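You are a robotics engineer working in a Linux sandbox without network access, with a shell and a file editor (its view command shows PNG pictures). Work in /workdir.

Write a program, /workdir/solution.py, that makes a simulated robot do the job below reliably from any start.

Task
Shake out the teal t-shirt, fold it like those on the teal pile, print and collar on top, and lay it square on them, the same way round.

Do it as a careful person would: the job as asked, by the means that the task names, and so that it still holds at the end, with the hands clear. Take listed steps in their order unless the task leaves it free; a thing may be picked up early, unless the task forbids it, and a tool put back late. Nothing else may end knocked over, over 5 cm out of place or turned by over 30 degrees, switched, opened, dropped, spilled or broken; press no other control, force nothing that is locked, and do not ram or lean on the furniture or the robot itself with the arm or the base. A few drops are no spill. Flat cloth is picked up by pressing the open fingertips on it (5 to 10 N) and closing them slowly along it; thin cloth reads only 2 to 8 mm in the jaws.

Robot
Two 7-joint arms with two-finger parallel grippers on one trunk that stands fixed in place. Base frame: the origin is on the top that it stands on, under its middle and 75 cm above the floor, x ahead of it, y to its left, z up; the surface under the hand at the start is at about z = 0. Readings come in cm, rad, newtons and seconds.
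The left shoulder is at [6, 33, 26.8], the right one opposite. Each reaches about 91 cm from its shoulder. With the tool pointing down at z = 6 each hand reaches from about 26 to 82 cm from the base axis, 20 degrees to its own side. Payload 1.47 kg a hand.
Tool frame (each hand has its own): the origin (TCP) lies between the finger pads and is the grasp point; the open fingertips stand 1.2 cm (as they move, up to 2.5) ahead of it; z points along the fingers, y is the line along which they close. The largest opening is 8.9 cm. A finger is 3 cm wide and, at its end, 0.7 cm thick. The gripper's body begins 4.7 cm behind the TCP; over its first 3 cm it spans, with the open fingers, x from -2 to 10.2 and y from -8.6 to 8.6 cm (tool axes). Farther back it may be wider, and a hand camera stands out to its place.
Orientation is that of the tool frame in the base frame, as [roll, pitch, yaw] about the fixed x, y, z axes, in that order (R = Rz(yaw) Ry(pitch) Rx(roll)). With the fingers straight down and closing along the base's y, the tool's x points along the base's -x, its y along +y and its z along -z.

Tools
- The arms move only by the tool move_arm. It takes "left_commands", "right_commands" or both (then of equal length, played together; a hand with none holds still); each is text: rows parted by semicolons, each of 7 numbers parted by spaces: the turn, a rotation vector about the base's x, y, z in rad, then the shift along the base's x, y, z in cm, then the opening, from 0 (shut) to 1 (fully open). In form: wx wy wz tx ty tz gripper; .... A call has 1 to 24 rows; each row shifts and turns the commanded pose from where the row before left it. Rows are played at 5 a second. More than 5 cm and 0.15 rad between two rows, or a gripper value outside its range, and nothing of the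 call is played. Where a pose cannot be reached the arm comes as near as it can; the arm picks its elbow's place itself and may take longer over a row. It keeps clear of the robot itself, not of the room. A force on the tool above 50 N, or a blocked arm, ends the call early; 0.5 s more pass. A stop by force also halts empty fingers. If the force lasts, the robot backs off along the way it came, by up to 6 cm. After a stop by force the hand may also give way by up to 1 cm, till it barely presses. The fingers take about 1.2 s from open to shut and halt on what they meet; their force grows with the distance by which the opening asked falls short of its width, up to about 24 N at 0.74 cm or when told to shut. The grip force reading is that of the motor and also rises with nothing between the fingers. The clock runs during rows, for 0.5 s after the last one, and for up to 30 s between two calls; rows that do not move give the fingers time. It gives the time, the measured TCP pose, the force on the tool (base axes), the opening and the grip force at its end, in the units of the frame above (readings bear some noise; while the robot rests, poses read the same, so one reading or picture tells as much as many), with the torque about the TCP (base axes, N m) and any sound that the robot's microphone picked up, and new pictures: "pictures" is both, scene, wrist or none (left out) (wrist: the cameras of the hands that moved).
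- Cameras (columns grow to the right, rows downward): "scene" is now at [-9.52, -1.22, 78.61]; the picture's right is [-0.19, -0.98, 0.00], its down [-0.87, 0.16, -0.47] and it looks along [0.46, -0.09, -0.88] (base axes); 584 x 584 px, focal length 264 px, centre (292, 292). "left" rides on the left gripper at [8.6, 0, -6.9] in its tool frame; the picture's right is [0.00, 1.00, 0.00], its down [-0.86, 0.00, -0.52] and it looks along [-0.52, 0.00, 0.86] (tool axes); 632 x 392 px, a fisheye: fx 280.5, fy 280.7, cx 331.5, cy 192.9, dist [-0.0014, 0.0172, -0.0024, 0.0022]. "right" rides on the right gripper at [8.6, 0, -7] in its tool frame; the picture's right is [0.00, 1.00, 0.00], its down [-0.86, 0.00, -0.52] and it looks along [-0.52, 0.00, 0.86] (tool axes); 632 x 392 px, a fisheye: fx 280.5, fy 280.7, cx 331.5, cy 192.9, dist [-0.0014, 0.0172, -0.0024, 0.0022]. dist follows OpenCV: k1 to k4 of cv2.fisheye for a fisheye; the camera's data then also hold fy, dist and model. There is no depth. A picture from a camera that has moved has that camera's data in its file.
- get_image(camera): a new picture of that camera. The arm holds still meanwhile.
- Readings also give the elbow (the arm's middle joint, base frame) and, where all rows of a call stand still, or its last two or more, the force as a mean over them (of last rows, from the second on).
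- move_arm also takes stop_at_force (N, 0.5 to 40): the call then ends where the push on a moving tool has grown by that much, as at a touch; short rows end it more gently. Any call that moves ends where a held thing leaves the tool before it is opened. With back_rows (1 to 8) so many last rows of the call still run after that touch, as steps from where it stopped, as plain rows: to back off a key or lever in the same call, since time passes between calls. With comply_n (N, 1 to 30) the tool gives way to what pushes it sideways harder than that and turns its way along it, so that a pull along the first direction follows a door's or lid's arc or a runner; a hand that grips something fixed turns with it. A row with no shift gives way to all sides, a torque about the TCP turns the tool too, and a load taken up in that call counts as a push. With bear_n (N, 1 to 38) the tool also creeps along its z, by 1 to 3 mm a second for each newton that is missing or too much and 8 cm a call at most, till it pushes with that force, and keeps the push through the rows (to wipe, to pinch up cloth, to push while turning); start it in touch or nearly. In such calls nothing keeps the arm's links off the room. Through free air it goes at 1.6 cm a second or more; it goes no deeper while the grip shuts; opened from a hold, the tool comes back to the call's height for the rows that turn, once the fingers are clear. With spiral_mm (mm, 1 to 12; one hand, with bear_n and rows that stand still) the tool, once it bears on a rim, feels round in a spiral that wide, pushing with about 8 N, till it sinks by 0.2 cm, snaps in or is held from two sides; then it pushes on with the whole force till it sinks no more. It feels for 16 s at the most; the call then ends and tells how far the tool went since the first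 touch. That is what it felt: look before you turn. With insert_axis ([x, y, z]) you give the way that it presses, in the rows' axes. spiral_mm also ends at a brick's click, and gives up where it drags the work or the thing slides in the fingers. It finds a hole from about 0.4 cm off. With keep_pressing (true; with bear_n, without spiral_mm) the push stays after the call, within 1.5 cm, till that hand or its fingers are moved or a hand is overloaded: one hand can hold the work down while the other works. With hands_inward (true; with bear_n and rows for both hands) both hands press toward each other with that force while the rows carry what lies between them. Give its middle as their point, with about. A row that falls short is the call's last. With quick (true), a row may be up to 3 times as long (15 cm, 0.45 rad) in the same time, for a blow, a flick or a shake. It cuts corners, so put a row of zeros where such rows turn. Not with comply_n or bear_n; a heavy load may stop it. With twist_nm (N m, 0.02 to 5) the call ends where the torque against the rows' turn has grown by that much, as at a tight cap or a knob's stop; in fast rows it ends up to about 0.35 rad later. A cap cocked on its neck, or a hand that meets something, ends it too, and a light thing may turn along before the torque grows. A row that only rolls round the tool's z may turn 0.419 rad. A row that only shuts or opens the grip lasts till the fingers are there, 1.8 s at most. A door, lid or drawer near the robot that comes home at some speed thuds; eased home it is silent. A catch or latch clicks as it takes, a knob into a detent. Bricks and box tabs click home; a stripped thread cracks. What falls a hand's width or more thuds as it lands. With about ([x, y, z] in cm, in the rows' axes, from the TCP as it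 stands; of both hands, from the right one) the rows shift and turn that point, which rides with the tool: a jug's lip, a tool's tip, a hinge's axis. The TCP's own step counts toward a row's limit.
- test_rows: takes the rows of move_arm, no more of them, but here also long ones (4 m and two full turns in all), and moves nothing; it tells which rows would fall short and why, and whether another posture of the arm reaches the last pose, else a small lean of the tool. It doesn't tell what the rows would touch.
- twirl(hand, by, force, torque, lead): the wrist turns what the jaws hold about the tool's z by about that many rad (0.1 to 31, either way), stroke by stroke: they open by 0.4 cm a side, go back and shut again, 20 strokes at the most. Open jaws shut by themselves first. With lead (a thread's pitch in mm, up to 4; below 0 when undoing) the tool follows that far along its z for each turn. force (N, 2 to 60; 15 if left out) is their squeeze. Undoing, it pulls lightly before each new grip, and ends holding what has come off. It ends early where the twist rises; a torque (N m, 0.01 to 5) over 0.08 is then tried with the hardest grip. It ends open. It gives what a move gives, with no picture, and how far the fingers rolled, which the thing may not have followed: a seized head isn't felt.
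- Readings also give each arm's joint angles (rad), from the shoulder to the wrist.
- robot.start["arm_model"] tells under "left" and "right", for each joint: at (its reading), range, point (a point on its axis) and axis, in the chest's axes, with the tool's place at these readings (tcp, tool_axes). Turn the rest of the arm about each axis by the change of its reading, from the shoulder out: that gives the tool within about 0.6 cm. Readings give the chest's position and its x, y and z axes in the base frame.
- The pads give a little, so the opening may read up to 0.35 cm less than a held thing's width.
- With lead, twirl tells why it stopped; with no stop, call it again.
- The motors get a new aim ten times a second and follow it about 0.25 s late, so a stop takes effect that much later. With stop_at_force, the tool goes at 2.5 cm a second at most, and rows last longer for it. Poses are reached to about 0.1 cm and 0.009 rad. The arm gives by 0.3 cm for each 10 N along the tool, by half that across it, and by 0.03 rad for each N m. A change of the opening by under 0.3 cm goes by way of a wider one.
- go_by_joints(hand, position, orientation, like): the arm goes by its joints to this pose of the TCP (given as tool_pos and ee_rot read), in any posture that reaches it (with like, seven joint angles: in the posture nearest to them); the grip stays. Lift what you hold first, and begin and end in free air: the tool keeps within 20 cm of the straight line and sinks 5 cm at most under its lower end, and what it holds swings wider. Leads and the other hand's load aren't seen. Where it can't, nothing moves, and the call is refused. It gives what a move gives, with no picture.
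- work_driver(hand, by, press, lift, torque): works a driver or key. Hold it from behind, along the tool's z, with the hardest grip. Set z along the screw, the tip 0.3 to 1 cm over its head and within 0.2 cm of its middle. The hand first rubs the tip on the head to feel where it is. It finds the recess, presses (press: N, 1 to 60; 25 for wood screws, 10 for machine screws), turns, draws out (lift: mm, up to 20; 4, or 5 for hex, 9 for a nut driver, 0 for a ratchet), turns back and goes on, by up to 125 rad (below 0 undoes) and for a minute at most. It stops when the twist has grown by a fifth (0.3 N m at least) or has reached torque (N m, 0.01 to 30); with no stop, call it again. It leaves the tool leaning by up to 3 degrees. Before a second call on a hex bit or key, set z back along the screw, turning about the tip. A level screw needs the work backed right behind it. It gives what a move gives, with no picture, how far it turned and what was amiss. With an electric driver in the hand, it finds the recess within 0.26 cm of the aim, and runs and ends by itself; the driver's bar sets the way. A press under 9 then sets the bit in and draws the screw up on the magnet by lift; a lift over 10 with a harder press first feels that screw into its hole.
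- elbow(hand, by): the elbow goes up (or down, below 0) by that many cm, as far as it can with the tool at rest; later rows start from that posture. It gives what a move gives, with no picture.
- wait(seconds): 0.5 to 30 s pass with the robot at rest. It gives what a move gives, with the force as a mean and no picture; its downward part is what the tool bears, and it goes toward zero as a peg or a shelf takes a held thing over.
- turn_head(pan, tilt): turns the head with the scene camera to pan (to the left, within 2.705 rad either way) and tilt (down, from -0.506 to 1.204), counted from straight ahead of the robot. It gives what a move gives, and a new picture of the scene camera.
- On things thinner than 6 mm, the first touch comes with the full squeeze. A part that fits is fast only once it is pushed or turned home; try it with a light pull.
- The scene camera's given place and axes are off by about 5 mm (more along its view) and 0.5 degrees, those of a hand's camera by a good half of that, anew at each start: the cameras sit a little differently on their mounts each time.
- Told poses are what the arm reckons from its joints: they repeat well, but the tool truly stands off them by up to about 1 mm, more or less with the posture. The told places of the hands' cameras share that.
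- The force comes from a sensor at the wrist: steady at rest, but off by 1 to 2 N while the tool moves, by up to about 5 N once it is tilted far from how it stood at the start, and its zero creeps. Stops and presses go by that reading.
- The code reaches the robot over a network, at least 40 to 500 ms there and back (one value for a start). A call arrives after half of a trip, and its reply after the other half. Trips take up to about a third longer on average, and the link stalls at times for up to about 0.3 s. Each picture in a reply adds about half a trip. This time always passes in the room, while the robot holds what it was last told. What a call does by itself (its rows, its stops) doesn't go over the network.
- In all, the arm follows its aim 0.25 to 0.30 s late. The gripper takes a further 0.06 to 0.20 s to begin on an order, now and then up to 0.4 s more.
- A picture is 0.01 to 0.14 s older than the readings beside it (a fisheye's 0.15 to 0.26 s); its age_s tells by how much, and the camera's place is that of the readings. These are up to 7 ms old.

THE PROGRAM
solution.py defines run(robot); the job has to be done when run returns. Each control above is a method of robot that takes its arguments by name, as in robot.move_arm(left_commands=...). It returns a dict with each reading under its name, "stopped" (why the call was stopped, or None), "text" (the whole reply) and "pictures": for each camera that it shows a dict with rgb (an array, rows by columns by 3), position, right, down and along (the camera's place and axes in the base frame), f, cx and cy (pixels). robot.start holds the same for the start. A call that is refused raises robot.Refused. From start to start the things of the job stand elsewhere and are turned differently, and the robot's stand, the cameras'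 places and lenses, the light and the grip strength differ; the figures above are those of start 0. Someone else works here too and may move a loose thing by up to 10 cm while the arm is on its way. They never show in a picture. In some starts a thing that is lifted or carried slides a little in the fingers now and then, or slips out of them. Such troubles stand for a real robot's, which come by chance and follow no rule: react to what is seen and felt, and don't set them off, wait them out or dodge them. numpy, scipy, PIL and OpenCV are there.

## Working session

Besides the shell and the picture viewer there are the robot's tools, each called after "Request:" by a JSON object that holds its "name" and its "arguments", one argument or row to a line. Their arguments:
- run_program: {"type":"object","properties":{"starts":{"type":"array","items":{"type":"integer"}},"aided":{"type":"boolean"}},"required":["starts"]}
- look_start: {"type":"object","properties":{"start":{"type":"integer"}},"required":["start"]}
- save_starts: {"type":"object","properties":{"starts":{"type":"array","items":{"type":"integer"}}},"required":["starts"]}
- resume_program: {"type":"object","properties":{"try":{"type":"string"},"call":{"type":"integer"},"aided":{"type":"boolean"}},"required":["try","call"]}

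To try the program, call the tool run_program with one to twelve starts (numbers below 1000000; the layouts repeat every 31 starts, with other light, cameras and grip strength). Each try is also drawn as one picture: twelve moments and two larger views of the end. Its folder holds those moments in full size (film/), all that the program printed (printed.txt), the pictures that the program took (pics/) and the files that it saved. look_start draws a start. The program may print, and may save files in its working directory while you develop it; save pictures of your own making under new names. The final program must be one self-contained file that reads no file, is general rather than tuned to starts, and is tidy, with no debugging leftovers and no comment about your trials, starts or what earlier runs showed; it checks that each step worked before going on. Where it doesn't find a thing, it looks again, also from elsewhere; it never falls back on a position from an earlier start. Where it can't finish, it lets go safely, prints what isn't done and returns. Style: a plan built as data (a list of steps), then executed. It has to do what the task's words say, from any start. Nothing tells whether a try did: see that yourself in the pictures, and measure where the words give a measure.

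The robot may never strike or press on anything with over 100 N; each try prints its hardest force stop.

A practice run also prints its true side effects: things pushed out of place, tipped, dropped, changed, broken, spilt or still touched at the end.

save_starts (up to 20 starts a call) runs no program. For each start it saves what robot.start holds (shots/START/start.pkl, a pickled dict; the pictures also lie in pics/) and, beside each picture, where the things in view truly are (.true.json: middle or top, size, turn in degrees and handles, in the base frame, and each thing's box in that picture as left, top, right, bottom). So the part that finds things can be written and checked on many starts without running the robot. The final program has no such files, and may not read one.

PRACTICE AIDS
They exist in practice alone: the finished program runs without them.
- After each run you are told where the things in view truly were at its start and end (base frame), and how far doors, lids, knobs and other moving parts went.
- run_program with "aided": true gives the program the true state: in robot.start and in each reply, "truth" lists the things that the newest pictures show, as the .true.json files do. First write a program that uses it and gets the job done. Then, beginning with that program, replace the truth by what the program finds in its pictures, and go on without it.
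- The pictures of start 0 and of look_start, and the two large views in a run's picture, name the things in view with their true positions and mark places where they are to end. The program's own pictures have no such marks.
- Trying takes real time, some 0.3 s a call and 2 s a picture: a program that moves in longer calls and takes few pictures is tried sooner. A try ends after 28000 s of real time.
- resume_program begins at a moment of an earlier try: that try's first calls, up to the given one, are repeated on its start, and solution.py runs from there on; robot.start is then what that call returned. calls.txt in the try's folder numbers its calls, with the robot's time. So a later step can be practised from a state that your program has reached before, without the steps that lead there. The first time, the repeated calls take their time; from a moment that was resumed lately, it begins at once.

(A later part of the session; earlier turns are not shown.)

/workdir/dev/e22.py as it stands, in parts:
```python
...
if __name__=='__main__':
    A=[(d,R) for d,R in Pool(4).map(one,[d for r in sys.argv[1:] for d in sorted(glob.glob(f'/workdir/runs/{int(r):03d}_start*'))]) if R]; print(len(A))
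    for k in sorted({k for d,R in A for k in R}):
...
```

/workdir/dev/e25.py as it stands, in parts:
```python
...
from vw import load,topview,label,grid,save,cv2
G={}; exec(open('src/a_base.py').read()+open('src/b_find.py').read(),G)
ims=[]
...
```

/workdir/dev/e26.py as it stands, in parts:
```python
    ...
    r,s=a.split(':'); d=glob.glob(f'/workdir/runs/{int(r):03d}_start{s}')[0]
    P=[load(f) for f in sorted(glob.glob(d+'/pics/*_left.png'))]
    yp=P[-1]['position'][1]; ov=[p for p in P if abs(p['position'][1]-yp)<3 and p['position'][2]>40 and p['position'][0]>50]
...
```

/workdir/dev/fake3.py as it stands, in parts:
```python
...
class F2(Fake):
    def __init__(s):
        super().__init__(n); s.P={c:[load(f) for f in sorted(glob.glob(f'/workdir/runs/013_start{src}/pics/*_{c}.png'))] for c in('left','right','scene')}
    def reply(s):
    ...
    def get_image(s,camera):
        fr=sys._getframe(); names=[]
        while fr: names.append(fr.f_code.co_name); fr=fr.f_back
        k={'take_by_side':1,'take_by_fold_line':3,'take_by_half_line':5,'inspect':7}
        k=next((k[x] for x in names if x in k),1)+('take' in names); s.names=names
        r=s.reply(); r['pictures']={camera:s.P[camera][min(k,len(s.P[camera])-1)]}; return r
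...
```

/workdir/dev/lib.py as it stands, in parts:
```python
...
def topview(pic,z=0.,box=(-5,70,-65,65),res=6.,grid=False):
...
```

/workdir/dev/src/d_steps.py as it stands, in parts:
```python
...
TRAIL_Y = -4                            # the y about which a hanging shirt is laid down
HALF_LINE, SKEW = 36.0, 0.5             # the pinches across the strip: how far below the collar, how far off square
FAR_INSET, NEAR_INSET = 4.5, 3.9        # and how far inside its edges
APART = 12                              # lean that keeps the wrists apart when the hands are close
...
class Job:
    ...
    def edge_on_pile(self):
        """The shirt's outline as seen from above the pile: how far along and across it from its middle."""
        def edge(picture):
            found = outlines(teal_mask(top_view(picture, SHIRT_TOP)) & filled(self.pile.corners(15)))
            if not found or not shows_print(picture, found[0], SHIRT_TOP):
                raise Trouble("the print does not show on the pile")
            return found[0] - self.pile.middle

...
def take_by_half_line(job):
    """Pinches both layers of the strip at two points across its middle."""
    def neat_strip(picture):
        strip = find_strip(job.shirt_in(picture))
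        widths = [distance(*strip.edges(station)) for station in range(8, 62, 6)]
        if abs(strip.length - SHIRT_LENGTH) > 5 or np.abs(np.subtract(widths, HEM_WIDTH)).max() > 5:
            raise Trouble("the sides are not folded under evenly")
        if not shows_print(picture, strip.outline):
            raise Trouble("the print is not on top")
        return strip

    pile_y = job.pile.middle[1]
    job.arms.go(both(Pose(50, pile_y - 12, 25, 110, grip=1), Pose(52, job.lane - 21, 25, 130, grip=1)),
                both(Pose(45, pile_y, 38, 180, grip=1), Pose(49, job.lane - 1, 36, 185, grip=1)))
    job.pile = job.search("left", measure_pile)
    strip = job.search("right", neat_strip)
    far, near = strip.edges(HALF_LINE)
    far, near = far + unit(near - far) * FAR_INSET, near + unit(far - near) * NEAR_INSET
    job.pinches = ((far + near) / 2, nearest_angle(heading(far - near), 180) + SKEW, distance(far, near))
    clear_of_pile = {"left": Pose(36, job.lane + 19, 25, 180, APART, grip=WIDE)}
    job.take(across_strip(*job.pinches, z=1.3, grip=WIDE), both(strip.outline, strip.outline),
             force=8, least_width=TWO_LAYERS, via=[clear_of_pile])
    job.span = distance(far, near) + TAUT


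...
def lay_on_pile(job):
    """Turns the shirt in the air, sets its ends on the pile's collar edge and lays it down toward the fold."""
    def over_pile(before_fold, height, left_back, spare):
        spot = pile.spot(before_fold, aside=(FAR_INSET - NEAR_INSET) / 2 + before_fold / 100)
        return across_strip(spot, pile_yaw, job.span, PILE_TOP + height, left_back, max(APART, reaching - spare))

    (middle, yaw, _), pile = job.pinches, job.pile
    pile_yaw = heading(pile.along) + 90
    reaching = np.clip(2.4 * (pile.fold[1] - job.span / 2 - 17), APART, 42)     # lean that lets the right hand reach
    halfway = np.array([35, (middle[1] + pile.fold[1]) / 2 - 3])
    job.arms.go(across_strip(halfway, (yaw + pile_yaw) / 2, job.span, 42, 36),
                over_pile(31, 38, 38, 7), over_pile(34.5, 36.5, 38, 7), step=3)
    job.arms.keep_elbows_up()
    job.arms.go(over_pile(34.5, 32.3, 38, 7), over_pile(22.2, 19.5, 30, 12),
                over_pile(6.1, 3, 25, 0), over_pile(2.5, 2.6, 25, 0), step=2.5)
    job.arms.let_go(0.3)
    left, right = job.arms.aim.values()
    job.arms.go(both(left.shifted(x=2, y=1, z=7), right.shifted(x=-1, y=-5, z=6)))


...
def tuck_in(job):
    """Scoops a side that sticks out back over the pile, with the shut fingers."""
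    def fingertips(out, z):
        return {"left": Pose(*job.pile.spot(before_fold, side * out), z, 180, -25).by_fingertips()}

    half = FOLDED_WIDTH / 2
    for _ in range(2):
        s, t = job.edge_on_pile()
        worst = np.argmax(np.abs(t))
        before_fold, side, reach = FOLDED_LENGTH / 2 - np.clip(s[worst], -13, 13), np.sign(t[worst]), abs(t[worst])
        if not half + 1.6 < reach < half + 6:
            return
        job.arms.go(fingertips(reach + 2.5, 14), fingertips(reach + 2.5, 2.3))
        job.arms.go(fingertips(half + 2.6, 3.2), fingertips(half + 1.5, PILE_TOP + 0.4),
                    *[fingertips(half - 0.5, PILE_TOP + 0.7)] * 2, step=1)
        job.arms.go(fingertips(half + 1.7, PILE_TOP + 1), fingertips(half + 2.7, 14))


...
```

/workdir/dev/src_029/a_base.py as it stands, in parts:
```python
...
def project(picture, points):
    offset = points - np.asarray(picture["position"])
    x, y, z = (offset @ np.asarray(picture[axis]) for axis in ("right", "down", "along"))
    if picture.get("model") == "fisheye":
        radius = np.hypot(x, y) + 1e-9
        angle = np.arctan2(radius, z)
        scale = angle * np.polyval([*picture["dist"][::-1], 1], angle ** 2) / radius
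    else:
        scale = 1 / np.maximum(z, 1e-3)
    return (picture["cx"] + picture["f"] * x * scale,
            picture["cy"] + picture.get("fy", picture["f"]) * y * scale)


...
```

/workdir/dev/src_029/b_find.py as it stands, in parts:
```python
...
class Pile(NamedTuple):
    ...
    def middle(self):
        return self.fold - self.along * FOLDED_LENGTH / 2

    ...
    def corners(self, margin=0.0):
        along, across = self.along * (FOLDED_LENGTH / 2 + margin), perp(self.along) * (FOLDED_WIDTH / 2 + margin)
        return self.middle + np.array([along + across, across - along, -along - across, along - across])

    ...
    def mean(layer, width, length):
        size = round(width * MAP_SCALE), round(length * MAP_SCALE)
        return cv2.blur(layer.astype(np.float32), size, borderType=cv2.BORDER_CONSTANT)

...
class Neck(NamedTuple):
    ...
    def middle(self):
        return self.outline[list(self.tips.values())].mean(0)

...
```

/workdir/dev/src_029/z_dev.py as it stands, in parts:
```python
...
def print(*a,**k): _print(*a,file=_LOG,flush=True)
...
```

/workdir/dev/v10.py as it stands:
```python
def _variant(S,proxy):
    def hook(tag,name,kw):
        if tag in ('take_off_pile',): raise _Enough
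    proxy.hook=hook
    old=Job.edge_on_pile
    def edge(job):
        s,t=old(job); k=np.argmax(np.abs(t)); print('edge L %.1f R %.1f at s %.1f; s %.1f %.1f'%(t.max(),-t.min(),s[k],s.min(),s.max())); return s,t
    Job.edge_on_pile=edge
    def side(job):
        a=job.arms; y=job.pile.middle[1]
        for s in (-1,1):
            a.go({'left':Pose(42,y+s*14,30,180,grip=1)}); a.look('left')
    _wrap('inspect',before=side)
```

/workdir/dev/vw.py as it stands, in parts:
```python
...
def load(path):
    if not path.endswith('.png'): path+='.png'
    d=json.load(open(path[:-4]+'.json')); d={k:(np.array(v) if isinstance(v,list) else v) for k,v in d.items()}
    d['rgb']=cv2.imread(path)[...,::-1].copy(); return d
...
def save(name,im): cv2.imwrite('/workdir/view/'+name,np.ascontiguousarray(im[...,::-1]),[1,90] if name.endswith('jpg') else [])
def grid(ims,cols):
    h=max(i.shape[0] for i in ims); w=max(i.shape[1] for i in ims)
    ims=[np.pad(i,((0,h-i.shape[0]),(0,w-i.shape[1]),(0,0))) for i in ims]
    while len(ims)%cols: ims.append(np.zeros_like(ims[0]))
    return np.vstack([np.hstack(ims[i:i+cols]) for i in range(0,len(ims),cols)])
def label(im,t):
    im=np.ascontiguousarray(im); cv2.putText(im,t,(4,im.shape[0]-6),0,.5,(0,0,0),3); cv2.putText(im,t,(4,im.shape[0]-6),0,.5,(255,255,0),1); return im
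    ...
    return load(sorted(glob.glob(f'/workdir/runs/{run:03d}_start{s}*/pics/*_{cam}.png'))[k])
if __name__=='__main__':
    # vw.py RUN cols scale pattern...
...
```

View /workdir/view/v.jpg

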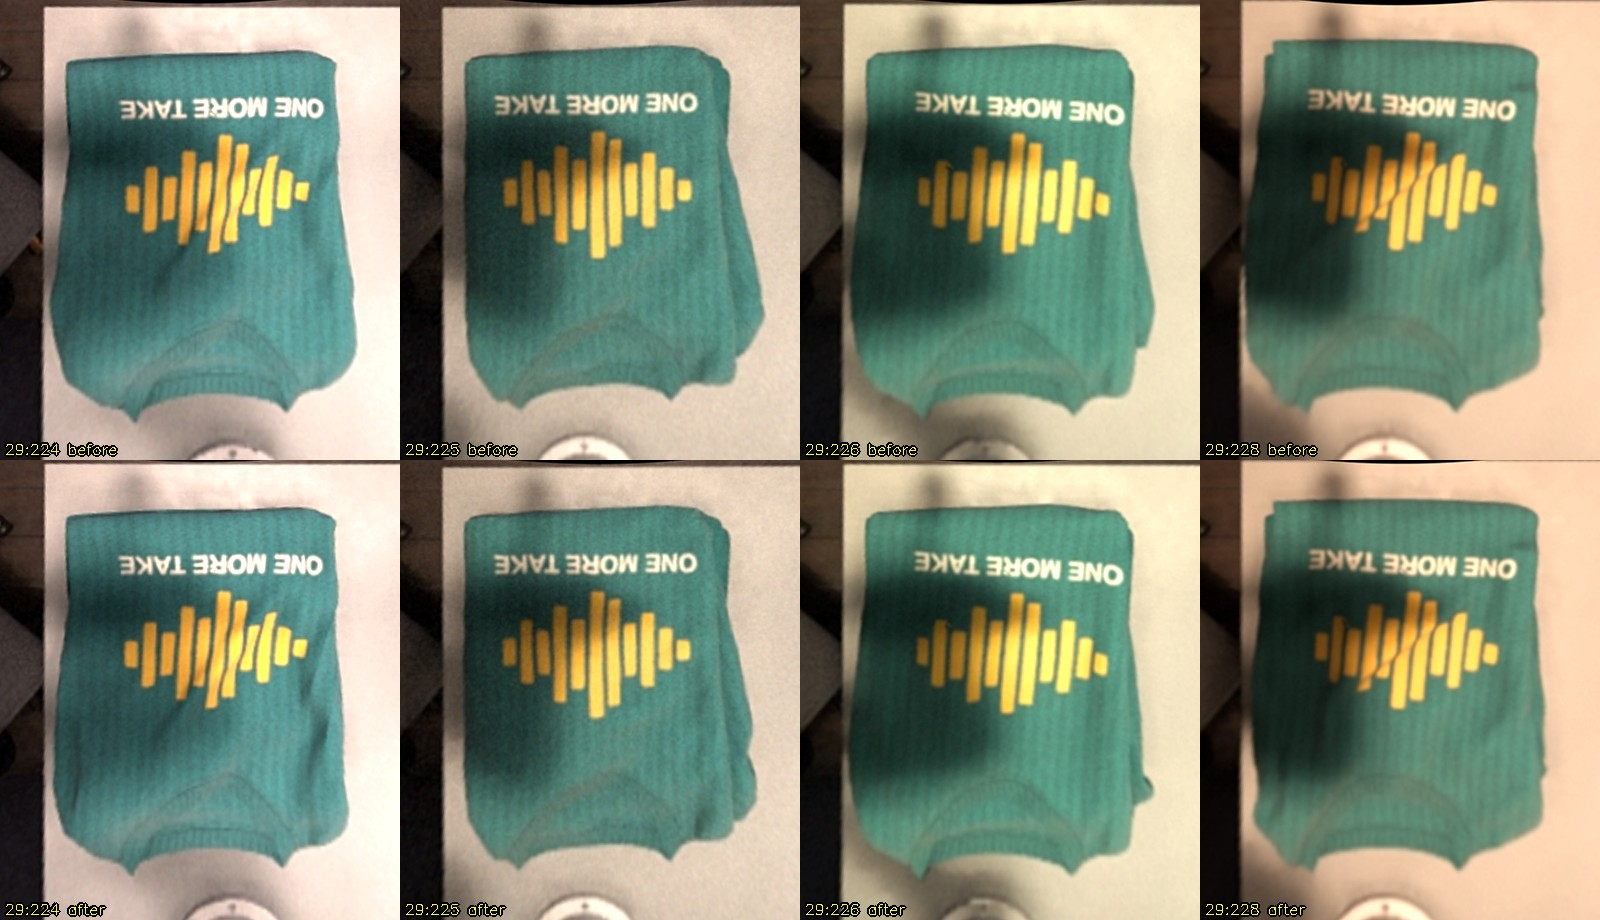

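```bash
cd /workdir/dev; cat > e27.py <<'P'
import sys,glob,numpy as np
from vw import load,topview,label,grid,save,cv2
from multiprocessing import Pool
G={}; exec(open('src/a_base.py').read()+open('src/b_find.py').read(),G)
np.set_printoptions(precision=1,suppress=True,linewidth=220)
def one(d):
    P=[load(f) for f in sorted(glob.glob(d+'/pics/*_left.png'))]
    ov=[p for p in P if 27<p['position'][1]<46 and p['position'][2]>42 and p['position'][0]>52]
    if len(ov)<2: return
    try:
        pile=G['measure_pile'](ov[0]); al=pile.along; ac=G['perp'](al)
        def st(p,z):
            o=G['outlines'](G['teal_mask'](G['top_view'](p,z))&G['filled'](pile.corners(10)))[0]-pile.middle
            return o@al,o@ac
        s0,t0=st(ov[0],3.4); p=next(p for p in ov[1:] if st(p,4.9) and abs(p['position'][2]-46.9)<1); s,t=st(p,4.9); se,_=st(p,4.2)
    except Exception as e: return
    yp=min((41.4,36.4,31.4),key=lambda y:abs(y-pile.middle[1]))
    g=topview(p,4.9,box=(14,60,yp-20,yp+20),res=6.5).astype(float)
    im=label(np.clip(g*135/np.median(g[110:220,85:175,1]),0,255).astype(np.uint8),d[-12:].replace('_start',':')+f' {yp}')
    return int(d[-12:-9]),yp,d[-3:],t.max()-t0.max(),t0.min()-t.min(),s.max()-s0.max(),s0.min()-se.min()-.8,im
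if __name__=='__main__':
    R=[r for r in Pool(4).map(one,[d for r in sys.argv[1:] for d in sorted(glob.glob(f'/workdir/runs/{int(r):03d}_start*'))]) if r]
    for run in sorted({r[0] for r in R}):
        for yp in (41.4,36.4,31.4):
            A=np.array([r[3:7] for r in R if r[:2]==(run,yp)])
            if len(A): print(run,yp,'n',len(A),'mean L R fold collar',A.mean(0),'L',A[:,0],'R',A[:,1])
    save('v.jpg',grid([r[7] for r in R if r[1]<40][-21:],7))
P
python3 e27.py 19 20 21 22 23 24 25 28 29; grep -n "reaching\|max(middle" src_02[1-5]/d_steps.py | cut -c1-190; grep -h "halve\|lay_on_pile" ../runs/028_start221/log.txt ../runs/028_start217/log.txt | cut -c1-190
```

```text
19 41.4 n 10 mean L R fold collar [2.  0.5 0.1 0.6] L [1.3 0.3 3.4 1.7 2.6 1.8 1.5 2.5 1.3 3.1] R [ 1.4  0.6 -0.4 -0.2  1.4 -0.5 -0.1  0.2  1.2  1. ]
19 36.4 n 2 mean L R fold collar [1.5 0.7 0.1 0.8] L [0.9 2.2] R [ 1.6 -0.2]
20 41.4 n 11 mean L R fold collar [ 0.9  0.8 -0.   1. ] L [ 0.5  0.9  0.1  1.5  0.3 -0.   0.5  2.9  1.2  1.9  0.4] R [ 1.2  2.1  0.7 -0.5  1.3  0.7  0.6  0.3  1.  -0.4  1.8]
20 36.4 n 1 mean L R fold collar [0.3 1.1 0.  0.4] L [0.3] R [1.1]
21 41.4 n 11 mean L R fold collar [ 1.   0.4 -0.   0.8] L [ 2.3  1.8  0.3  0.9 -0.1  1.9 -0.1 -0.  -0.1  2.   2.2] R [-0.4  0.2  1.5 -0.4  1.   0.4  1.8  1.1  0.3 -0.3 -0.5]
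21 36.4 n 1 mean L R fold collar [-0.5  2.8 -0.2  2. ] L [-0.5] R [2.8]
22 41.4 n 10 mean L R fold collar [1.3 0.6 0.1 1.2] L [ 1.2  2.7  1.3  1.4  0.1  1.1 -0.1  2.8  1.7  1.3] R [-0.3 -0.2  1.   2.   1.   0.5  1.4  0.6  0.7 -0.3]
22 36.4 n 2 mean L R fold collar [ 1.4  1.1 -0.1  0.5] L [2.1 0.7] R [0.4 1.7]
23 41.4 n 6 mean L R fold collar [-0.1  0.8 -0.   1.3] L [-0.2 -0.5  0.5 -0.3  0.4 -0.5] R [-0.   0.9  1.1  0.7  0.4  1.7]
24 41.4 n 5 mean L R fold collar [0.5 0.7 0.2 0.7] L [ 0.6  1.3 -0.   0.4  0.1] R [0.6 1.8 0.2 0.6 0. ]
25 41.4 n 2 mean L R fold collar [0.1 2.2 0.5 0.6] L [-0.4  0.7] R [1.5 2.8]
28 41.4 n 9 mean L R fold collar [1.2 0.3 0.5 1. ] L [ 2.6  0.6  0.5  0.8  2.   1.3 -0.1  3.  -0.2] R [-0.7  0.2  0.6 -0.5  0.3  0.3  0.4  0.1  1.5]
28 36.4 n 1 mean L R fold collar [ 0.7  0.1  0.4 -0.4] L [0.7] R [0.1]
28 31.4 n 1 mean L R fold collar [ 0.3  2.   0.7 -0.1] L [0.3] R [2.]
29 41.4 n 7 mean L R fold collar [0.4 0.1 0.6 0.5] L [-0.3  1.1  0.8  0.6  0.4  0.6 -0.5] R [ 0.7 -0.3 -0.2  0.6  0.1 -0.3  0.5]
29 36.4 n 2 mean L R fold collar [0.8 1.  0.4 0.6] L [1.  0.5] R [1.3 0.6]
29 31.4 n 3 mean L R fold collar [0.7 1.2 0.5 0.8] L [-0.4  0.9  1.7] R [2.4 1.2 0.1]
src_021/d_steps.py:194:                across_strip(np.array([middle[0] - 3, max(middle[1], -12)]), yaw, span + TAUT, 40, 30), step=3.5)
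src_022/d_steps.py:193:                across_strip(np.array([middle[0] - 3, max(middle[1], -12)]), yaw, span + TAUT, 40, 30), step=3.5)
src_023/d_steps.py:231:                across_strip(np.array([middle[0] - 3, max(middle[1], -12)]), yaw, job.span, 40, 30), step=3.5)
src_023/d_steps.py:239:        return across_strip(spot, pile_yaw, job.span, PILE_TOP + height, left_back, max(APART, reaching - spare))
src_023/d_steps.py:243:    reaching = np.clip(2.4 * (pile.fold[1] - job.span / 2 - 17), APART, 42)     # lean that lets the right hand reach
src_024/d_steps.py:245:                across_strip(np.array([middle[0] - 3, max(middle[1], -12)]), yaw, job.span, 40, 30), step=3.5)
src_024/d_steps.py:253:        return across_strip(spot, pile_yaw, job.span, PILE_TOP + height, left_back, max(APART, reaching - spare))
src_024/d_steps.py:257:    reaching = np.clip(2.4 * (pile.fold[1] - job.span / 2 - 17), APART, 42)     # lean that lets the right hand reach
src_025/d_steps.py:247:                across_strip(np.array([middle[0] - 3, max(middle[1], -12)]), yaw, job.span, 40, 30), step=3.5)
src_025/d_steps.py:255:        return across_strip(spot, pile_yaw, job.span, PILE_TOP + height, left_back, max(APART, reaching - spare))
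src_025/d_steps.py:259:    reaching = np.clip(2.4 * (pile.fold[1] - job.span / 2 - 17), APART, 42)     # lean that lets the right hand reach
#34 [70.6/1660] halve : l[ 28.  -10.5  41.5] w0.74 F[ 2.1 -0.4 -0.9] e[-5 32 54] q7 0.7 r[ 46.1 -12.1  41.9] w0.74 F[-1.5  0.2 -0.8] e[ 16 -30  55] q7 0.4 
#35 [72.3/1714] halve elbow: l[ 28.1 -10.5  41.5] w0.74 F[ 1.5 -0.4 -0.7] e[ 3 38 56] q7 1.0 r[ 46.1 -12.1  41.9] w0.74 F[-1.5  0.1 -0.6] e[ 16 -30  55] q7 0.4 
#36 [77.2/1912] lay_on_pile : l[21.6 41.2 42.4] w0.70 F[ 0.2 -1.6 -0.8] e[ 4 58 43] q7 -0.7 r[20.5 22.9 42.9] w0.70 F[-0.3  1.7 -0.3] e[ 12 -22  54] q7 2.9 
#37 [79.0/1979] lay_on_pile elbow: l[21.7 41.2 42.4] w0.70 F[ 0.6 -1.5 -0.7] e[-2 40 55] q7 -1.6 r[20.5 22.9 42.9] w0.70 F[ 0.2  1.3 -0.6] e[ 12 -22  54] q7 2.9 
#38 [84.2/2222] lay_on_pile : l[53.2 41.5  8.7] w0.70 F[-0.2 -1.6 -0.1] e[28 30 47] q7 -2.1 r[52.4 23.   9. ] w0.70 F[-0.7  1.4  0.1] e[ 27 -16  39] q7 2.4 
#39 [86.4/2308] lay_on_pile : l[53.1 41.4  8.7] w2.65 F[-0.3  0.3  0. ] e[28 30 47] q7 -2.1 r[52.5 22.8  9. ] w2.65 F[-0.4  0.   0.5] e[ 27 -16  39] q7 2.4 
#40 [87.6/2350] lay_on_pile : l[55.3 42.6 15.8] w2.65 F[ 0.  -0.2  0.1] e[27 32 47] q7 -2.0 r[51.4 17.9 14.9] w2.65 F[-0.3  0.2  0.2] e[ 26 -21  46] q7 2.4 
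#34 [84.8/1793] halve : l[27.6 -8.3 41.7] w0.65 F[ 2.2  0.3 -0.8] e[16 44 53] q7 1.5 r[46.2 -9.9 41.9] w0.76 F[-2.1 -0.2 -0.8] e[ 16 -30  55] q7 0.5 
#35 [88.9/1939] lay_on_pile : l[28.6 26.4 44. ] w0.65 F[ 0.4  0.  -0.7] e[19 59 33] q7 0.5 r[38.4 11.1 44.4] w0.72 F[-0.3 -0.3 -0.6] e[ 16 -25  54] q7 1.8 
#36 [92.2/2065] lay_on_pile : l[21.5 51.8 42.4] w0.65 F[ 0.  -2.6  0.2] e[16 61 31] q7 0.2 r[20.1 32.4 42.4] w0.72 F[ 0.4  1.9 -0.6] e[ 12 -21  53] q7 2.9 
#37 [94.3/2149] lay_on_pile elbow: l[21.5 51.8 42.4] w0.65 F[ 0.2 -2.4 -0.1] e[ 4 58 43] q7 -0.9 r[20.2 32.4 42.4] w0.72 F[ 0.3  1.5 -0.7] e[ 12 -21  53] q7 2.8 
#38 [99.7/2391] lay_on_pile : l[53.1 51.6  8.6] w0.65 F[-0.4 -3.1  0.6] e[22 58 29] q7 -1.3 r[51.9 32.   8.6] w0.72 F[-0.7  2.2  0.2] e[ 28 -15  36] q7 2.2 
#39 [101.4/2464] lay_on_pile : l[53.1 51.9  8.8] w2.65 F[0.2 0.  0.3] e[22 58 29] q7 -1.3 r[52.5 31.7  8.4] w2.59 F[ 0.2 -1.5  0.4] e[ 28 -15  36] q7 2.2 
#40 [103.5/2527] lay_on_pile : l[55.  52.9 15.7] w2.65 F[0.2 0.1 0.5] e[24 56 32] q7 -1.3 r[51.1 27.  14.4] w2.59 F[ 0.1 -1.5  0.4] e[ 28 -20  42] q7 2.2 
```

View /workdir/view/v.jpg

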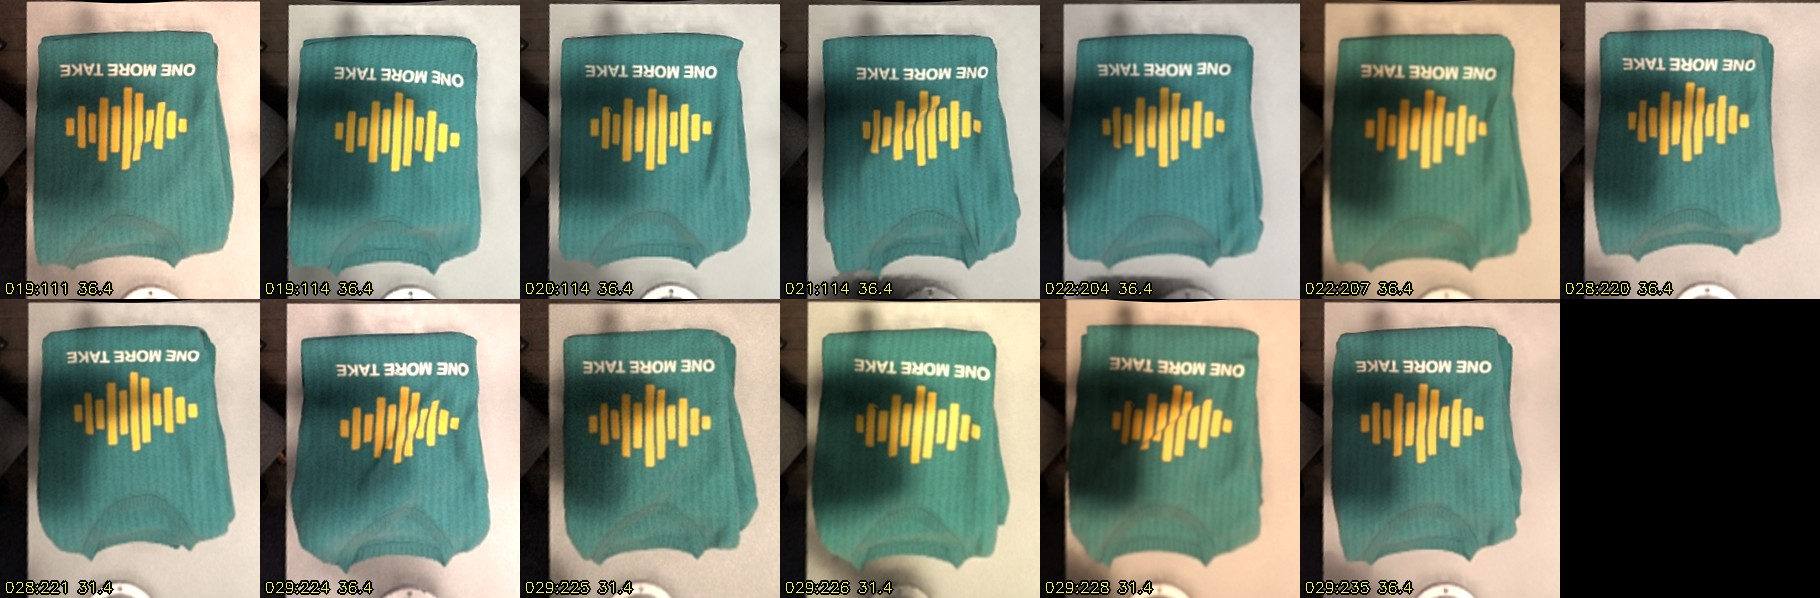

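```bash
cd /workdir/dev; python3 - <<'P'
f='src/d_steps.py'; s=open(f).read()
def rep(a,b):
    global s
    assert s.count(a)==1,(a,s.count(a)); s=s.replace(a,b)
rep("36.0, 0.5 ","35.6, 0.5 ")
rep("max(APART, reaching - spare))","reaching - spare)")
rep("- 17), APART, 42)     # lean that lets the right hand reach","- 17), 37, 42)    # the right hand's lean, which lets it reach")
rep("over_pile(34.5, 36.5, 38, 7), step=3)","over_pile(34.1, 36.5, 38, 7), step=3)")
rep("over_pile(34.5, 32.3, 38, 7), over_pile(22.2, 19.5, 30, 12)","over_pile(34.1, 31.9, 38, 7), over_pile(22.2, 19.5, 30, 12)")
rep("""    for _ in range(2):
        s, t = job.edge_on_pile()""","""    for _ in range(3):
        s, t = job.edge_on_pile()""")
open(f,'w').write(s)
s=open('fake3.py').read().replace("013_start{src}","029_start{src}").replace("'inspect':7","'inspect':7,'tuck_in':7")
open('fake4.py','w').write(s)
P
./mk2.sh v10.py; cd /tmp; for s in 225 224 231; do python3 /workdir/dev/fake4.py 118 $s | sort | uniq -c | head -5; grep "halve\|lay_on\|Could\|lies folded" /tmp/log.txt | cut -c1-175; done; cd /workdir; dev/mk2.sh final; awk 'length>120' solution.py; cp -r dev/src dev/src_033; cp solution.py dev/final_033.py
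```

```text
      1    !! right short 0.0 q7 2.63 q4 1.88
      1    !! right short 0.0 q7 2.65 q4 1.73
#34 [54.6/2] halve : l[ 29.  -10.7  42.1] w0.70 F[0. 0. 0.] e[ 4 38 56] q7 1.0 r[ 46.3 -12.1  42.4] w0.70 F[0. 0. 0.] e[ 15 -29  55] q7 0.4 
#35 [59.6/2] lay_on_pile : l[21.7 40.3 42.3] w0.70 F[0. 0. 0.] e[ 0 31 56] q7 -1.9 r[20.6 22.2 42.6] w0.70 F[0. 0. 0.] e[  7 -29  56] q7 2.6 
#36 [64.6/2] lay_on_pile : l[52.8 40.6  8.7] w0.70 F[0. 0. 0.] e[25 37 49] q7 -1.8 r[52.2 22.3  8.5] w0.70 F[0. 0. 0.] e[ 23 -15  44] q7 1.6 
#37 [65.6/2] lay_on_pile : l[52.8 40.6  8.7] w2.66 F[0. 0. 0.] e[25 37 49] q7 -1.8 r[52.2 22.3  8.5] w2.66 F[0. 0. 0.] e[ 23 -16  44] q7 1.6 
#38 [66.8/2] lay_on_pile : l[54.8 41.6 15.7] w2.66 F[0. 0. 0.] e[25 37 49] q7 -1.8 r[51.2 17.3 14.5] w2.66 F[0. 0. 0.] e[ 21 -20  49] q7 1.6 
The shirt lies folded on the pile.
      1    !! right short 0.0 q7 2.69 q4 1.71
      1    !! right short 0.0 q7 2.70 q4 1.55
#34 [54.4/1] halve : l[ 27.7 -10.6  42.1] w0.70 F[0. 0. 0.] e[ 3 38 56] q7 1.0 r[ 46.5 -12.1  42.4] w0.70 F[0. 0. 0.] e[ 15 -29  55] q7 0.4 
#35 [59.6/1] lay_on_pile : l[21.7 46.4 42.3] w0.70 F[0. 0. 0.] e[ 3 31 56] q7 -2.1 r[20.4 26.9 42.6] w0.70 F[0. 0. 0.] e[  8 -25  55] q7 2.7 
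#36 [64.6/2] lay_on_pile : l[52.8 46.5  8.7] w0.70 F[0. 0. 0.] e[26 40 48] q7 -1.9 r[52.  26.7  8.5] w0.70 F[0. 0. 0.] e[ 23 -14  41] q7 1.7 
#37 [65.6/2] lay_on_pile : l[52.8 46.5  8.7] w2.66 F[0. 0. 0.] e[26 40 48] q7 -1.9 r[52.  26.7  8.5] w2.66 F[0. 0. 0.] e[ 23 -14  41] q7 1.7 
#38 [66.8/2] lay_on_pile : l[54.8 47.5 15.7] w2.66 F[0. 0. 0.] e[26 40 48] q7 -1.9 r[51.  21.7 14.5] w2.66 F[0. 0. 0.] e[ 21 -17  47] q7 1.7 
The shirt lies folded on the pile.
      1    !! right short 0.0 q7 2.71 q4 1.52
      1    !! right short 0.0 q7 2.72 q4 1.36
#34 [54.6/1] halve : l[28.  -8.2 42.1] w0.70 F[0. 0. 0.] e[ 2 40 56] q7 1.0 r[46.6 -9.6 42.4] w0.70 F[0. 0. 0.] e[ 16 -28  54] q7 0.4 
#35 [57.8/1] lay_on_pile : l[28.6 26.4 43.9] w0.70 F[0. 0. 0.] e[-3 32 55] q7 -1.0 r[38.3 11.3 44.4] w0.70 F[0. 0. 0.] e[ 15 -24  54] q7 1.7 
#36 [60.8/1] lay_on_pile : l[21.5 51.4 42.3] w0.70 F[0. 0. 0.] e[ 5 32 57] q7 -2.3 r[20.3 32.  42.5] w0.70 F[0. 0. 0.] e[  9 -21  54] q7 2.7 
#37 [65.8/1] lay_on_pile : l[52.7 51.6  8.7] w0.70 F[0. 0. 0.] e[26 42 47] q7 -2.0 r[52.  31.9  8.4] w0.70 F[0. 0. 0.] e[ 24 -11  37] q7 1.8 
#38 [66.8/1] lay_on_pile : l[52.7 51.6  8.7] w2.66 F[0. 0. 0.] e[26 42 47] q7 -2.0 r[52.  31.9  8.4] w2.66 F[0. 0. 0.] e[ 24 -11  37] q7 1.8 
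#39 [68.0/1] lay_on_pile : l[54.7 52.6 15.7] w2.66 F[0. 0. 0.] e[27 42 46] q7 -2.0 r[51.  26.9 14.4] w2.66 F[0. 0. 0.] e[ 22 -15  44] q7 1.7 
The shirt lies folded on the pile.
```

Request:
{"name": "run_program", "arguments": {
  "starts": [251,252,253,254,255,256,257,258,259,260,261,262]
}}

```text
start 251: the program ran to its end; ended at 117 s after 58 calls; force stops 0; side effects: none; picture: runs/033_start251/film.png
truly, at the start (base frame, cm): teal t-shirt middle [31.1, -9.8, 2.1], its own corners (two of the hem, then the upper outer ends) [[24.2, -5.3, 0.2], [39.1, 12.3, 0.2], [49.5, -25.6, 1.8], [16.7, 1.2, 0.3]], the middle of its top edge [24.4, -30.4, 0.2], 40% lying open; folded teal t-shirt middle [36.7, 36.4, 2.9], turned 91.0 degrees; folded teal t-shirt middle [34.9, 35.9, 0.9], turned 89.0 degrees
truly, at the end (base frame, cm): teal t-shirt middle [38.2, 36.4, 5.2], its own corners (two of the hem, then the upper outer ends) [[24.0, 27.7, 4.7], [24.5, 40.7, 5.1], [28.8, 34.9, 4.4], [29.0, 43.0, 6.2]], the middle of its top edge [20.1, 36.1, 4.1], 28% lying open; folded teal t-shirt middle [36.7, 36.7, 2.9], turned 91.0 degrees; folded teal t-shirt middle [35.0, 36.1, 0.9], turned 88.0 degrees
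The shirt lies folded on the pile.

start 252: the program ran to its end; ended at 120 s after 51 calls; force stops 0; side effects: none; picture: runs/033_start252/film.png
truly, at the start (base frame, cm): teal t-shirt middle [32.4, -14.6, 2.1], its own corners (two of the hem, then the upper outer ends) [[24.9, -11.2, 0.2], [37.0, 8.5, 0.2], [53.0, -27.4, 1.8], [16.5, -5.8, 0.3]], the middle of its top edge [28.9, -36.0, 0.2], 40% lying open; circuit card middle [26.9, -61.5, 4.0], turned 90.0 degrees; folded teal t-shirt middle [36.7, 31.4, 2.9], turned 91.0 degrees; microphone capsule middle [19.8, -61.5, 3.4], turned 90.0 degrees; folded teal t-shirt middle [34.9, 30.9, 0.9], turned 89.0 degrees
truly, at the end (base frame, cm): teal t-shirt middle [38.0, 32.0, 5.3], its own corners (two of the hem, then the upper outer ends) [[24.1, 22.9, 4.1], [25.5, 37.0, 5.2], [29.8, 36.4, 4.7], [28.6, 37.9, 7.2]], the middle of its top edge [19.9, 32.0, 4.1], 28% lying open; folded teal t-shirt middle [36.7, 31.4, 2.9], turned 91.0 degrees; folded teal t-shirt middle [34.9, 30.9, 0.9], turned 89.0 degrees
Could not take it across its middle: the place to pinch is off the free part of the table.
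The shirt lies folded on the pile.

start 253: the program ran to its end; ended at 105 s after 49 calls; force stops 0; side effects: none; picture: runs/033_start253/film.png
truly, at the start (base frame, cm): teal t-shirt middle [30.2, -4.7, 2.1], its own corners (two of the hem, then the upper outer ends) [[22.3, -2.3, 0.2], [31.7, 18.8, 0.2], [52.3, -14.6, 1.8], [13.3, 1.9, 0.3]], the middle of its top edge [29.6, -26.3, 0.2], 40% lying open; folded teal t-shirt middle [36.7, 41.4, 2.9], turned 91.0 degrees; folded teal t-shirt middle [34.9, 40.9, 0.9], turned 89.0 degrees
truly, at the end (base frame, cm): teal t-shirt middle [38.6, 41.2, 5.3], its own corners (two of the hem, then the upper outer ends) [[23.7, 38.0, 4.5], [24.3, 47.2, 5.9], [31.0, 41.2, 4.4], [28.9, 46.6, 6.4]], the middle of its top edge [21.3, 40.3, 4.1], 26% lying open; folded teal t-shirt middle [36.7, 41.4, 2.9], turned 91.0 degrees; folded teal t-shirt middle [34.9, 40.9, 0.9], turned 89.0 degrees
The shirt lies folded on the pile.

start 254: the program ran to its end; ended at 111 s after 50 calls; force stops 0; side effects: none; picture: runs/033_start254/film.png
truly, at the start (base frame, cm): teal t-shirt middle [29.4, -3.2, 2.1], its own corners (two of the hem, then the upper outer ends) [[21.6, -0.4, 0.2], [32.0, 20.2, 0.2], [50.9, -14.2, 1.8], [12.8, 4.3, 0.3]], the middle of its top edge [27.7, -24.8, 0.2], 40% lying open; folded teal t-shirt middle [36.7, 41.4, 2.9], turned 91.0 degrees; folded teal t-shirt middle [34.9, 40.9, 0.9], turned 89.0 degrees
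truly, at the end (base frame, cm): teal t-shirt middle [37.5, 42.1, 5.3], its own corners (two of the hem, then the upper outer ends) [[24.5, 38.3, 4.3], [24.1, 47.1, 4.7], [28.9, 40.2, 4.7], [26.9, 47.5, 6.1]], the middle of its top edge [19.1, 41.8, 4.1], 28% lying open; folded teal t-shirt middle [36.7, 41.4, 2.9], turned 91.0 degrees; folded teal t-shirt middle [34.9, 40.9, 0.9], turned 89.0 degrees
The shirt lies folded on the pile.

start 255: the program ran to its end; ended at 106 s after 49 calls; force stops 0; side effects: none; picture: runs/033_start255/film.png
truly, at the start (base frame, cm): teal t-shirt middle [31.8, -11.7, 2.1], its own corners (two of the hem, then the upper outer ends) [[24.7, -7.6, 0.2], [38.5, 10.8, 0.2], [51.1, -26.4, 1.8], [16.8, -1.5, 0.3]], the middle of its top edge [26.3, -32.7, 0.2], 40% lying open; folded teal t-shirt middle [36.7, 36.4, 2.9], turned 91.0 degrees; folded teal t-shirt middle [34.9, 35.9, 0.9], turned 89.0 degrees; circuit card middle [26.9, -56.5, 4.0], turned 90.0 degrees
truly, at the end (base frame, cm): teal t-shirt middle [37.9, 36.0, 5.3], its own corners (two of the hem, then the upper outer ends) [[24.9, 32.6, 4.3], [23.6, 42.5, 4.7], [29.1, 36.4, 4.6], [28.9, 41.9, 7.0]], the middle of its top edge [20.7, 35.3, 4.1], 28% lying open; folded teal t-shirt middle [36.7, 36.4, 2.9], turned 91.0 degrees; folded teal t-shirt middle [34.9, 35.9, 0.9], turned 89.0 degrees
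The shirt lies folded on the pile.

start 256: the program ran to its end; ended at 102 s after 49 calls; force stops 0; side effects: none; picture: runs/033_start256/film.png
truly, at the start (base frame, cm): teal t-shirt middle [32.7, -12.9, 2.1], its own corners (two of the hem, then the upper outer ends) [[25.5, -8.9, 0.2], [39.2, 9.7, 0.2], [52.2, -27.4, 1.8], [17.6, -2.9, 0.3]], the middle of its top edge [27.5, -34.0, 0.2], 40% lying open; folded teal t-shirt middle [36.6, 31.4, 2.9], turned 91.0 degrees; folded teal t-shirt middle [34.9, 30.9, 0.9], turned 89.0 degrees; circuit card middle [26.9, -61.5, 4.0], turned 90.0 degrees; microphone capsule middle [19.8, -61.5, 3.4], turned 90.0 degrees
truly, at the end (base frame, cm): teal t-shirt middle [38.4, 31.8, 5.2], its own corners (two of the hem, then the upper outer ends) [[24.0, 25.3, 4.1], [23.8, 38.6, 5.3], [29.4, 31.8, 4.4], [30.6, 39.1, 6.3]], the middle of its top edge [20.3, 30.6, 4.1], 27% lying open; folded teal t-shirt middle [36.7, 31.4, 2.9], turned 91.0 degrees; folded teal t-shirt middle [34.9, 30.9, 0.9], turned 89.0 degrees
The shirt lies folded on the pile.

start 257: the program ran to its end; ended at 105 s after 47 calls; force stops 0; side effects: none; picture: runs/033_start257/film.png
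truly, at the start (base frame, cm): teal t-shirt middle [30.5, -14.4, 2.1], its own corners (two of the hem, then the upper outer ends) [[22.6, -12.2, 0.2], [31.5, 9.1, 0.2], [52.8, -24.0, 1.8], [13.4, -8.1, 0.3]], the middle of its top edge [30.3, -36.1, 0.2], 40% lying open; folded teal t-shirt middle [36.7, 31.4, 2.9], turned 91.0 degrees; folded teal t-shirt middle [34.9, 30.9, 0.9], turned 89.0 degrees
truly, at the end (base frame, cm): teal t-shirt middle [38.3, 32.6, 5.5], its own corners (two of the hem, then the upper outer ends) [[23.6, 25.9, 5.0], [24.5, 39.2, 5.3], [29.9, 31.4, 4.5], [31.1, 39.2, 6.9]], the middle of its top edge [21.0, 32.2, 4.1], 27% lying open; folded teal t-shirt middle [36.7, 31.4, 2.9], turned 91.0 degrees; folded teal t-shirt middle [34.9, 30.9, 0.9], turned 89.0 degrees
The shirt lies folded on the pile.

start 258: the program ran to its end; ended at 105 s after 50 calls; force stops 0; side effects: none; picture: runs/033_start258/film.png
truly, at the start (base frame, cm): teal t-shirt middle [29.6, -4.5, 2.1], its own corners (two of the hem, then the upper outer ends) [[22.8, 0.1, 0.2], [37.8, 17.5, 0.2], [47.9, -20.4, 1.8], [15.3, 6.7, 0.3]], the middle of its top edge [22.8, -25.1, 0.2], 40% lying open; folded teal t-shirt middle [36.7, 41.4, 2.9], turned 91.0 degrees; folded teal t-shirt middle [34.9, 40.9, 0.9], turned 89.0 degrees
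truly, at the end (base frame, cm): teal t-shirt middle [38.4, 42.0, 5.3], its own corners (two of the hem, then the upper outer ends) [[24.1, 37.3, 5.1], [23.7, 48.5, 4.2], [30.1, 44.5, 4.8], [28.8, 47.6, 6.9]], the middle of its top edge [20.7, 41.7, 4.1], 27% lying open; folded teal t-shirt middle [36.7, 41.4, 2.9], turned 91.0 degrees; folded teal t-shirt middle [34.9, 40.9, 0.9], turned 89.0 degrees
The shirt lies folded on the pile.

start 259: the program ran to its end; ended at 770 s after 422 calls; force stops 0; side effects: none; picture: runs/033_start259/film.png
truly, at the start (base frame, cm): teal t-shirt middle [30.6, -11.5, 2.1], its own corners (two of the hem, then the upper outer ends) [[23.2, -7.8, 0.2], [35.8, 11.5, 0.2], [50.9, -24.8, 1.8], [14.9, -2.3, 0.3]], the middle of its top edge [26.6, -32.7, 0.2], 41% lying open; folded teal t-shirt middle [36.7, 31.4, 2.9], turned 91.0 degrees; folded teal t-shirt middle [34.9, 30.9, 0.9], turned 89.0 degrees; circuit card middle [26.9, -61.5, 4.0], turned 90.0 degrees; pop screen middle [9.5, -61.5, 10.3], turned 90.0 degrees
truly, at the end (base frame, cm): teal t-shirt middle [36.3, -24.2, 0.2], its own corners (two of the hem, then the upper outer ends) [[17.8, 8.5, 0.2], [49.1, 14.1, 1.4], [59.7, -37.5, -11.4], [24.6, -47.5, 2.0]], the middle of its top edge [39.4, -47.7, 0.2], 70% lying open; folded teal t-shirt middle [36.7, 31.4, 2.9], turned 91.0 degrees; folded teal t-shirt middle [34.9, 30.9, 0.9], turned 89.0 degrees; circuit card middle [26.9, -61.5, 4.0], turned 90.0 degrees; pop screen middle [9.5, -61.5, 10.3], turned 90.0 degrees; microphone capsule middle [19.8, -61.5, 3.4], turned 90.0 degrees
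Could not take it across its middle: the place to pinch is off the free part of the table.
Could not take it across its middle: the place to pinch is off the free part of the table.
Could not take it across its middle: the place to pinch is off the free part of the table.
Could not take it by its far fold line: the hem does not lie straight.
Could not take it by its far fold line: the hem does not lie straight.
Could not take the shirt by a shoulder and a hem corner: the place to pinch is off the free part of the table.
Could not take the shirt by a shoulder and a hem corner: the place to pinch is off the free part of the table.
Could not take it by its far fold line: the collar does not show.
Could not take it by its far fold line: the collar does not show.
Could not take the shirt by a shoulder and a hem corner: the collar does not show.
Could not take the shirt by a shoulder and a hem corner: the collar does not show.
Could not take it by its far fold line: the print is not on top.
Could not take it by its far fold line: the print is not on top.
Could not take the shirt by a shoulder and a hem corner: no teal t-shirt in view.
Could not take the shirt by a shoulder and a hem corner: no teal t-shirt in view.
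Could not take it by its far fold line: the hem does not lie straight.
Could not take it by its far fold line: the hem does not lie straight.
Could not take the shirt by a shoulder and a hem corner: the place to pinch is off the free part of the table.
Could not take the shirt by a shoulder and a hem corner: the place to pinch is off the free part of the table.
Could not spread it from these: there is too little cloth between the hands.
Could not take it by its far fold line: the print is not on top.
Not done: take it by its far fold line; fold its sides under; take it across its middle; fold it in half; lay it on the pile; pat it flat; tuck in what sticks out; see that it lies square.

start 260: the program ran to its end; ended at 119 s after 50 calls; force stops 0; side effects: none; picture: runs/033_start260/film.png
truly, at the start (base frame, cm): teal t-shirt middle [27.6, -1.9, 2.1], its own corners (two of the hem, then the upper outer ends) [[20.0, 1.2, 0.2], [31.2, 21.4, 0.2], [48.7, -13.8, 1.8], [11.4, 6.2, 0.3]], the middle of its top edge [25.0, -23.4, 0.2], 40% lying open; folded teal t-shirt middle [36.7, 41.4, 2.9], turned 91.0 degrees; folded teal t-shirt middle [34.9, 40.9, 0.9], turned 89.0 degrees; circuit card middle [26.9, -51.5, 4.0], turned 90.0 degrees; microphone capsule middle [19.8, -51.5, 3.4], turned 90.0 degrees
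truly, at the end (base frame, cm): teal t-shirt middle [37.8, 41.5, 5.3], its own corners (two of the hem, then the upper outer ends) [[23.4, 36.1, 4.1], [23.5, 47.2, 5.8], [28.1, 41.6, 5.1], [30.0, 48.1, 6.7]], the middle of its top edge [20.3, 40.3, 4.1], 27% lying open; folded teal t-shirt middle [36.7, 41.4, 2.9], turned 91.0 degrees; folded teal t-shirt middle [34.9, 40.9, 0.9], turned 89.0 degrees
The shirt lies folded on the pile.

start 261: the program ran to its end; ended at 108 s after 50 calls; force stops 0; side effects: none; picture: runs/033_start261/film.png
truly, at the start (base frame, cm): teal t-shirt middle [34.0, -0.6, 2.1], its own corners (two of the hem, then the upper outer ends) [[26.4, 2.7, 0.2], [38.3, 22.5, 0.2], [54.7, -13.2, 1.8], [18.0, 8.0, 0.3]], the middle of its top edge [30.7, -22.0, 0.2], 40% lying open; folded teal t-shirt middle [36.7, 41.4, 2.9], turned 91.0 degrees; folded teal t-shirt middle [34.9, 40.9, 0.9], turned 89.0 degrees
truly, at the end (base frame, cm): teal t-shirt middle [38.0, 41.8, 5.4], its own corners (two of the hem, then the upper outer ends) [[24.4, 37.8, 5.0], [25.3, 48.6, 5.5], [29.6, 40.8, 4.7], [29.6, 47.2, 5.7]], the middle of its top edge [20.8, 41.1, 4.1], 27% lying open; folded teal t-shirt middle [36.7, 41.4, 2.9], turned 91.0 degrees; folded teal t-shirt middle [34.9, 40.9, 0.9], turned 89.0 degrees
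The shirt lies folded on the pile.

start 262: the program ran to its end; ended at 114 s after 50 calls; force stops 0; side effects: none; picture: runs/033_start262/film.png
truly, at the start (base frame, cm): teal t-shirt middle [29.4, -1.7, 2.1], its own corners (two of the hem, then the upper outer ends) [[21.9, 1.7, 0.2], [33.9, 21.4, 0.2], [50.0, -14.5, 1.8], [13.5, 7.1, 0.3]], the middle of its top edge [25.9, -23.1, 0.2], 40% lying open; folded teal t-shirt middle [36.7, 41.4, 2.9], turned 91.0 degrees; folded teal t-shirt middle [34.9, 40.9, 0.9], turned 89.0 degrees
truly, at the end (base frame, cm): teal t-shirt middle [38.0, 41.4, 5.3], its own corners (two of the hem, then the upper outer ends) [[23.0, 35.9, 5.2], [22.6, 49.1, 4.4], [29.7, 40.6, 4.4], [29.3, 47.7, 6.3]], the middle of its top edge [20.4, 41.3, 4.1], 27% lying open; folded teal t-shirt middle [36.7, 41.4, 2.9], turned 91.0 degrees; folded teal t-shirt middle [34.9, 40.9, 0.9], turned 89.0 degrees
The shirt lies folded on the pile.
```

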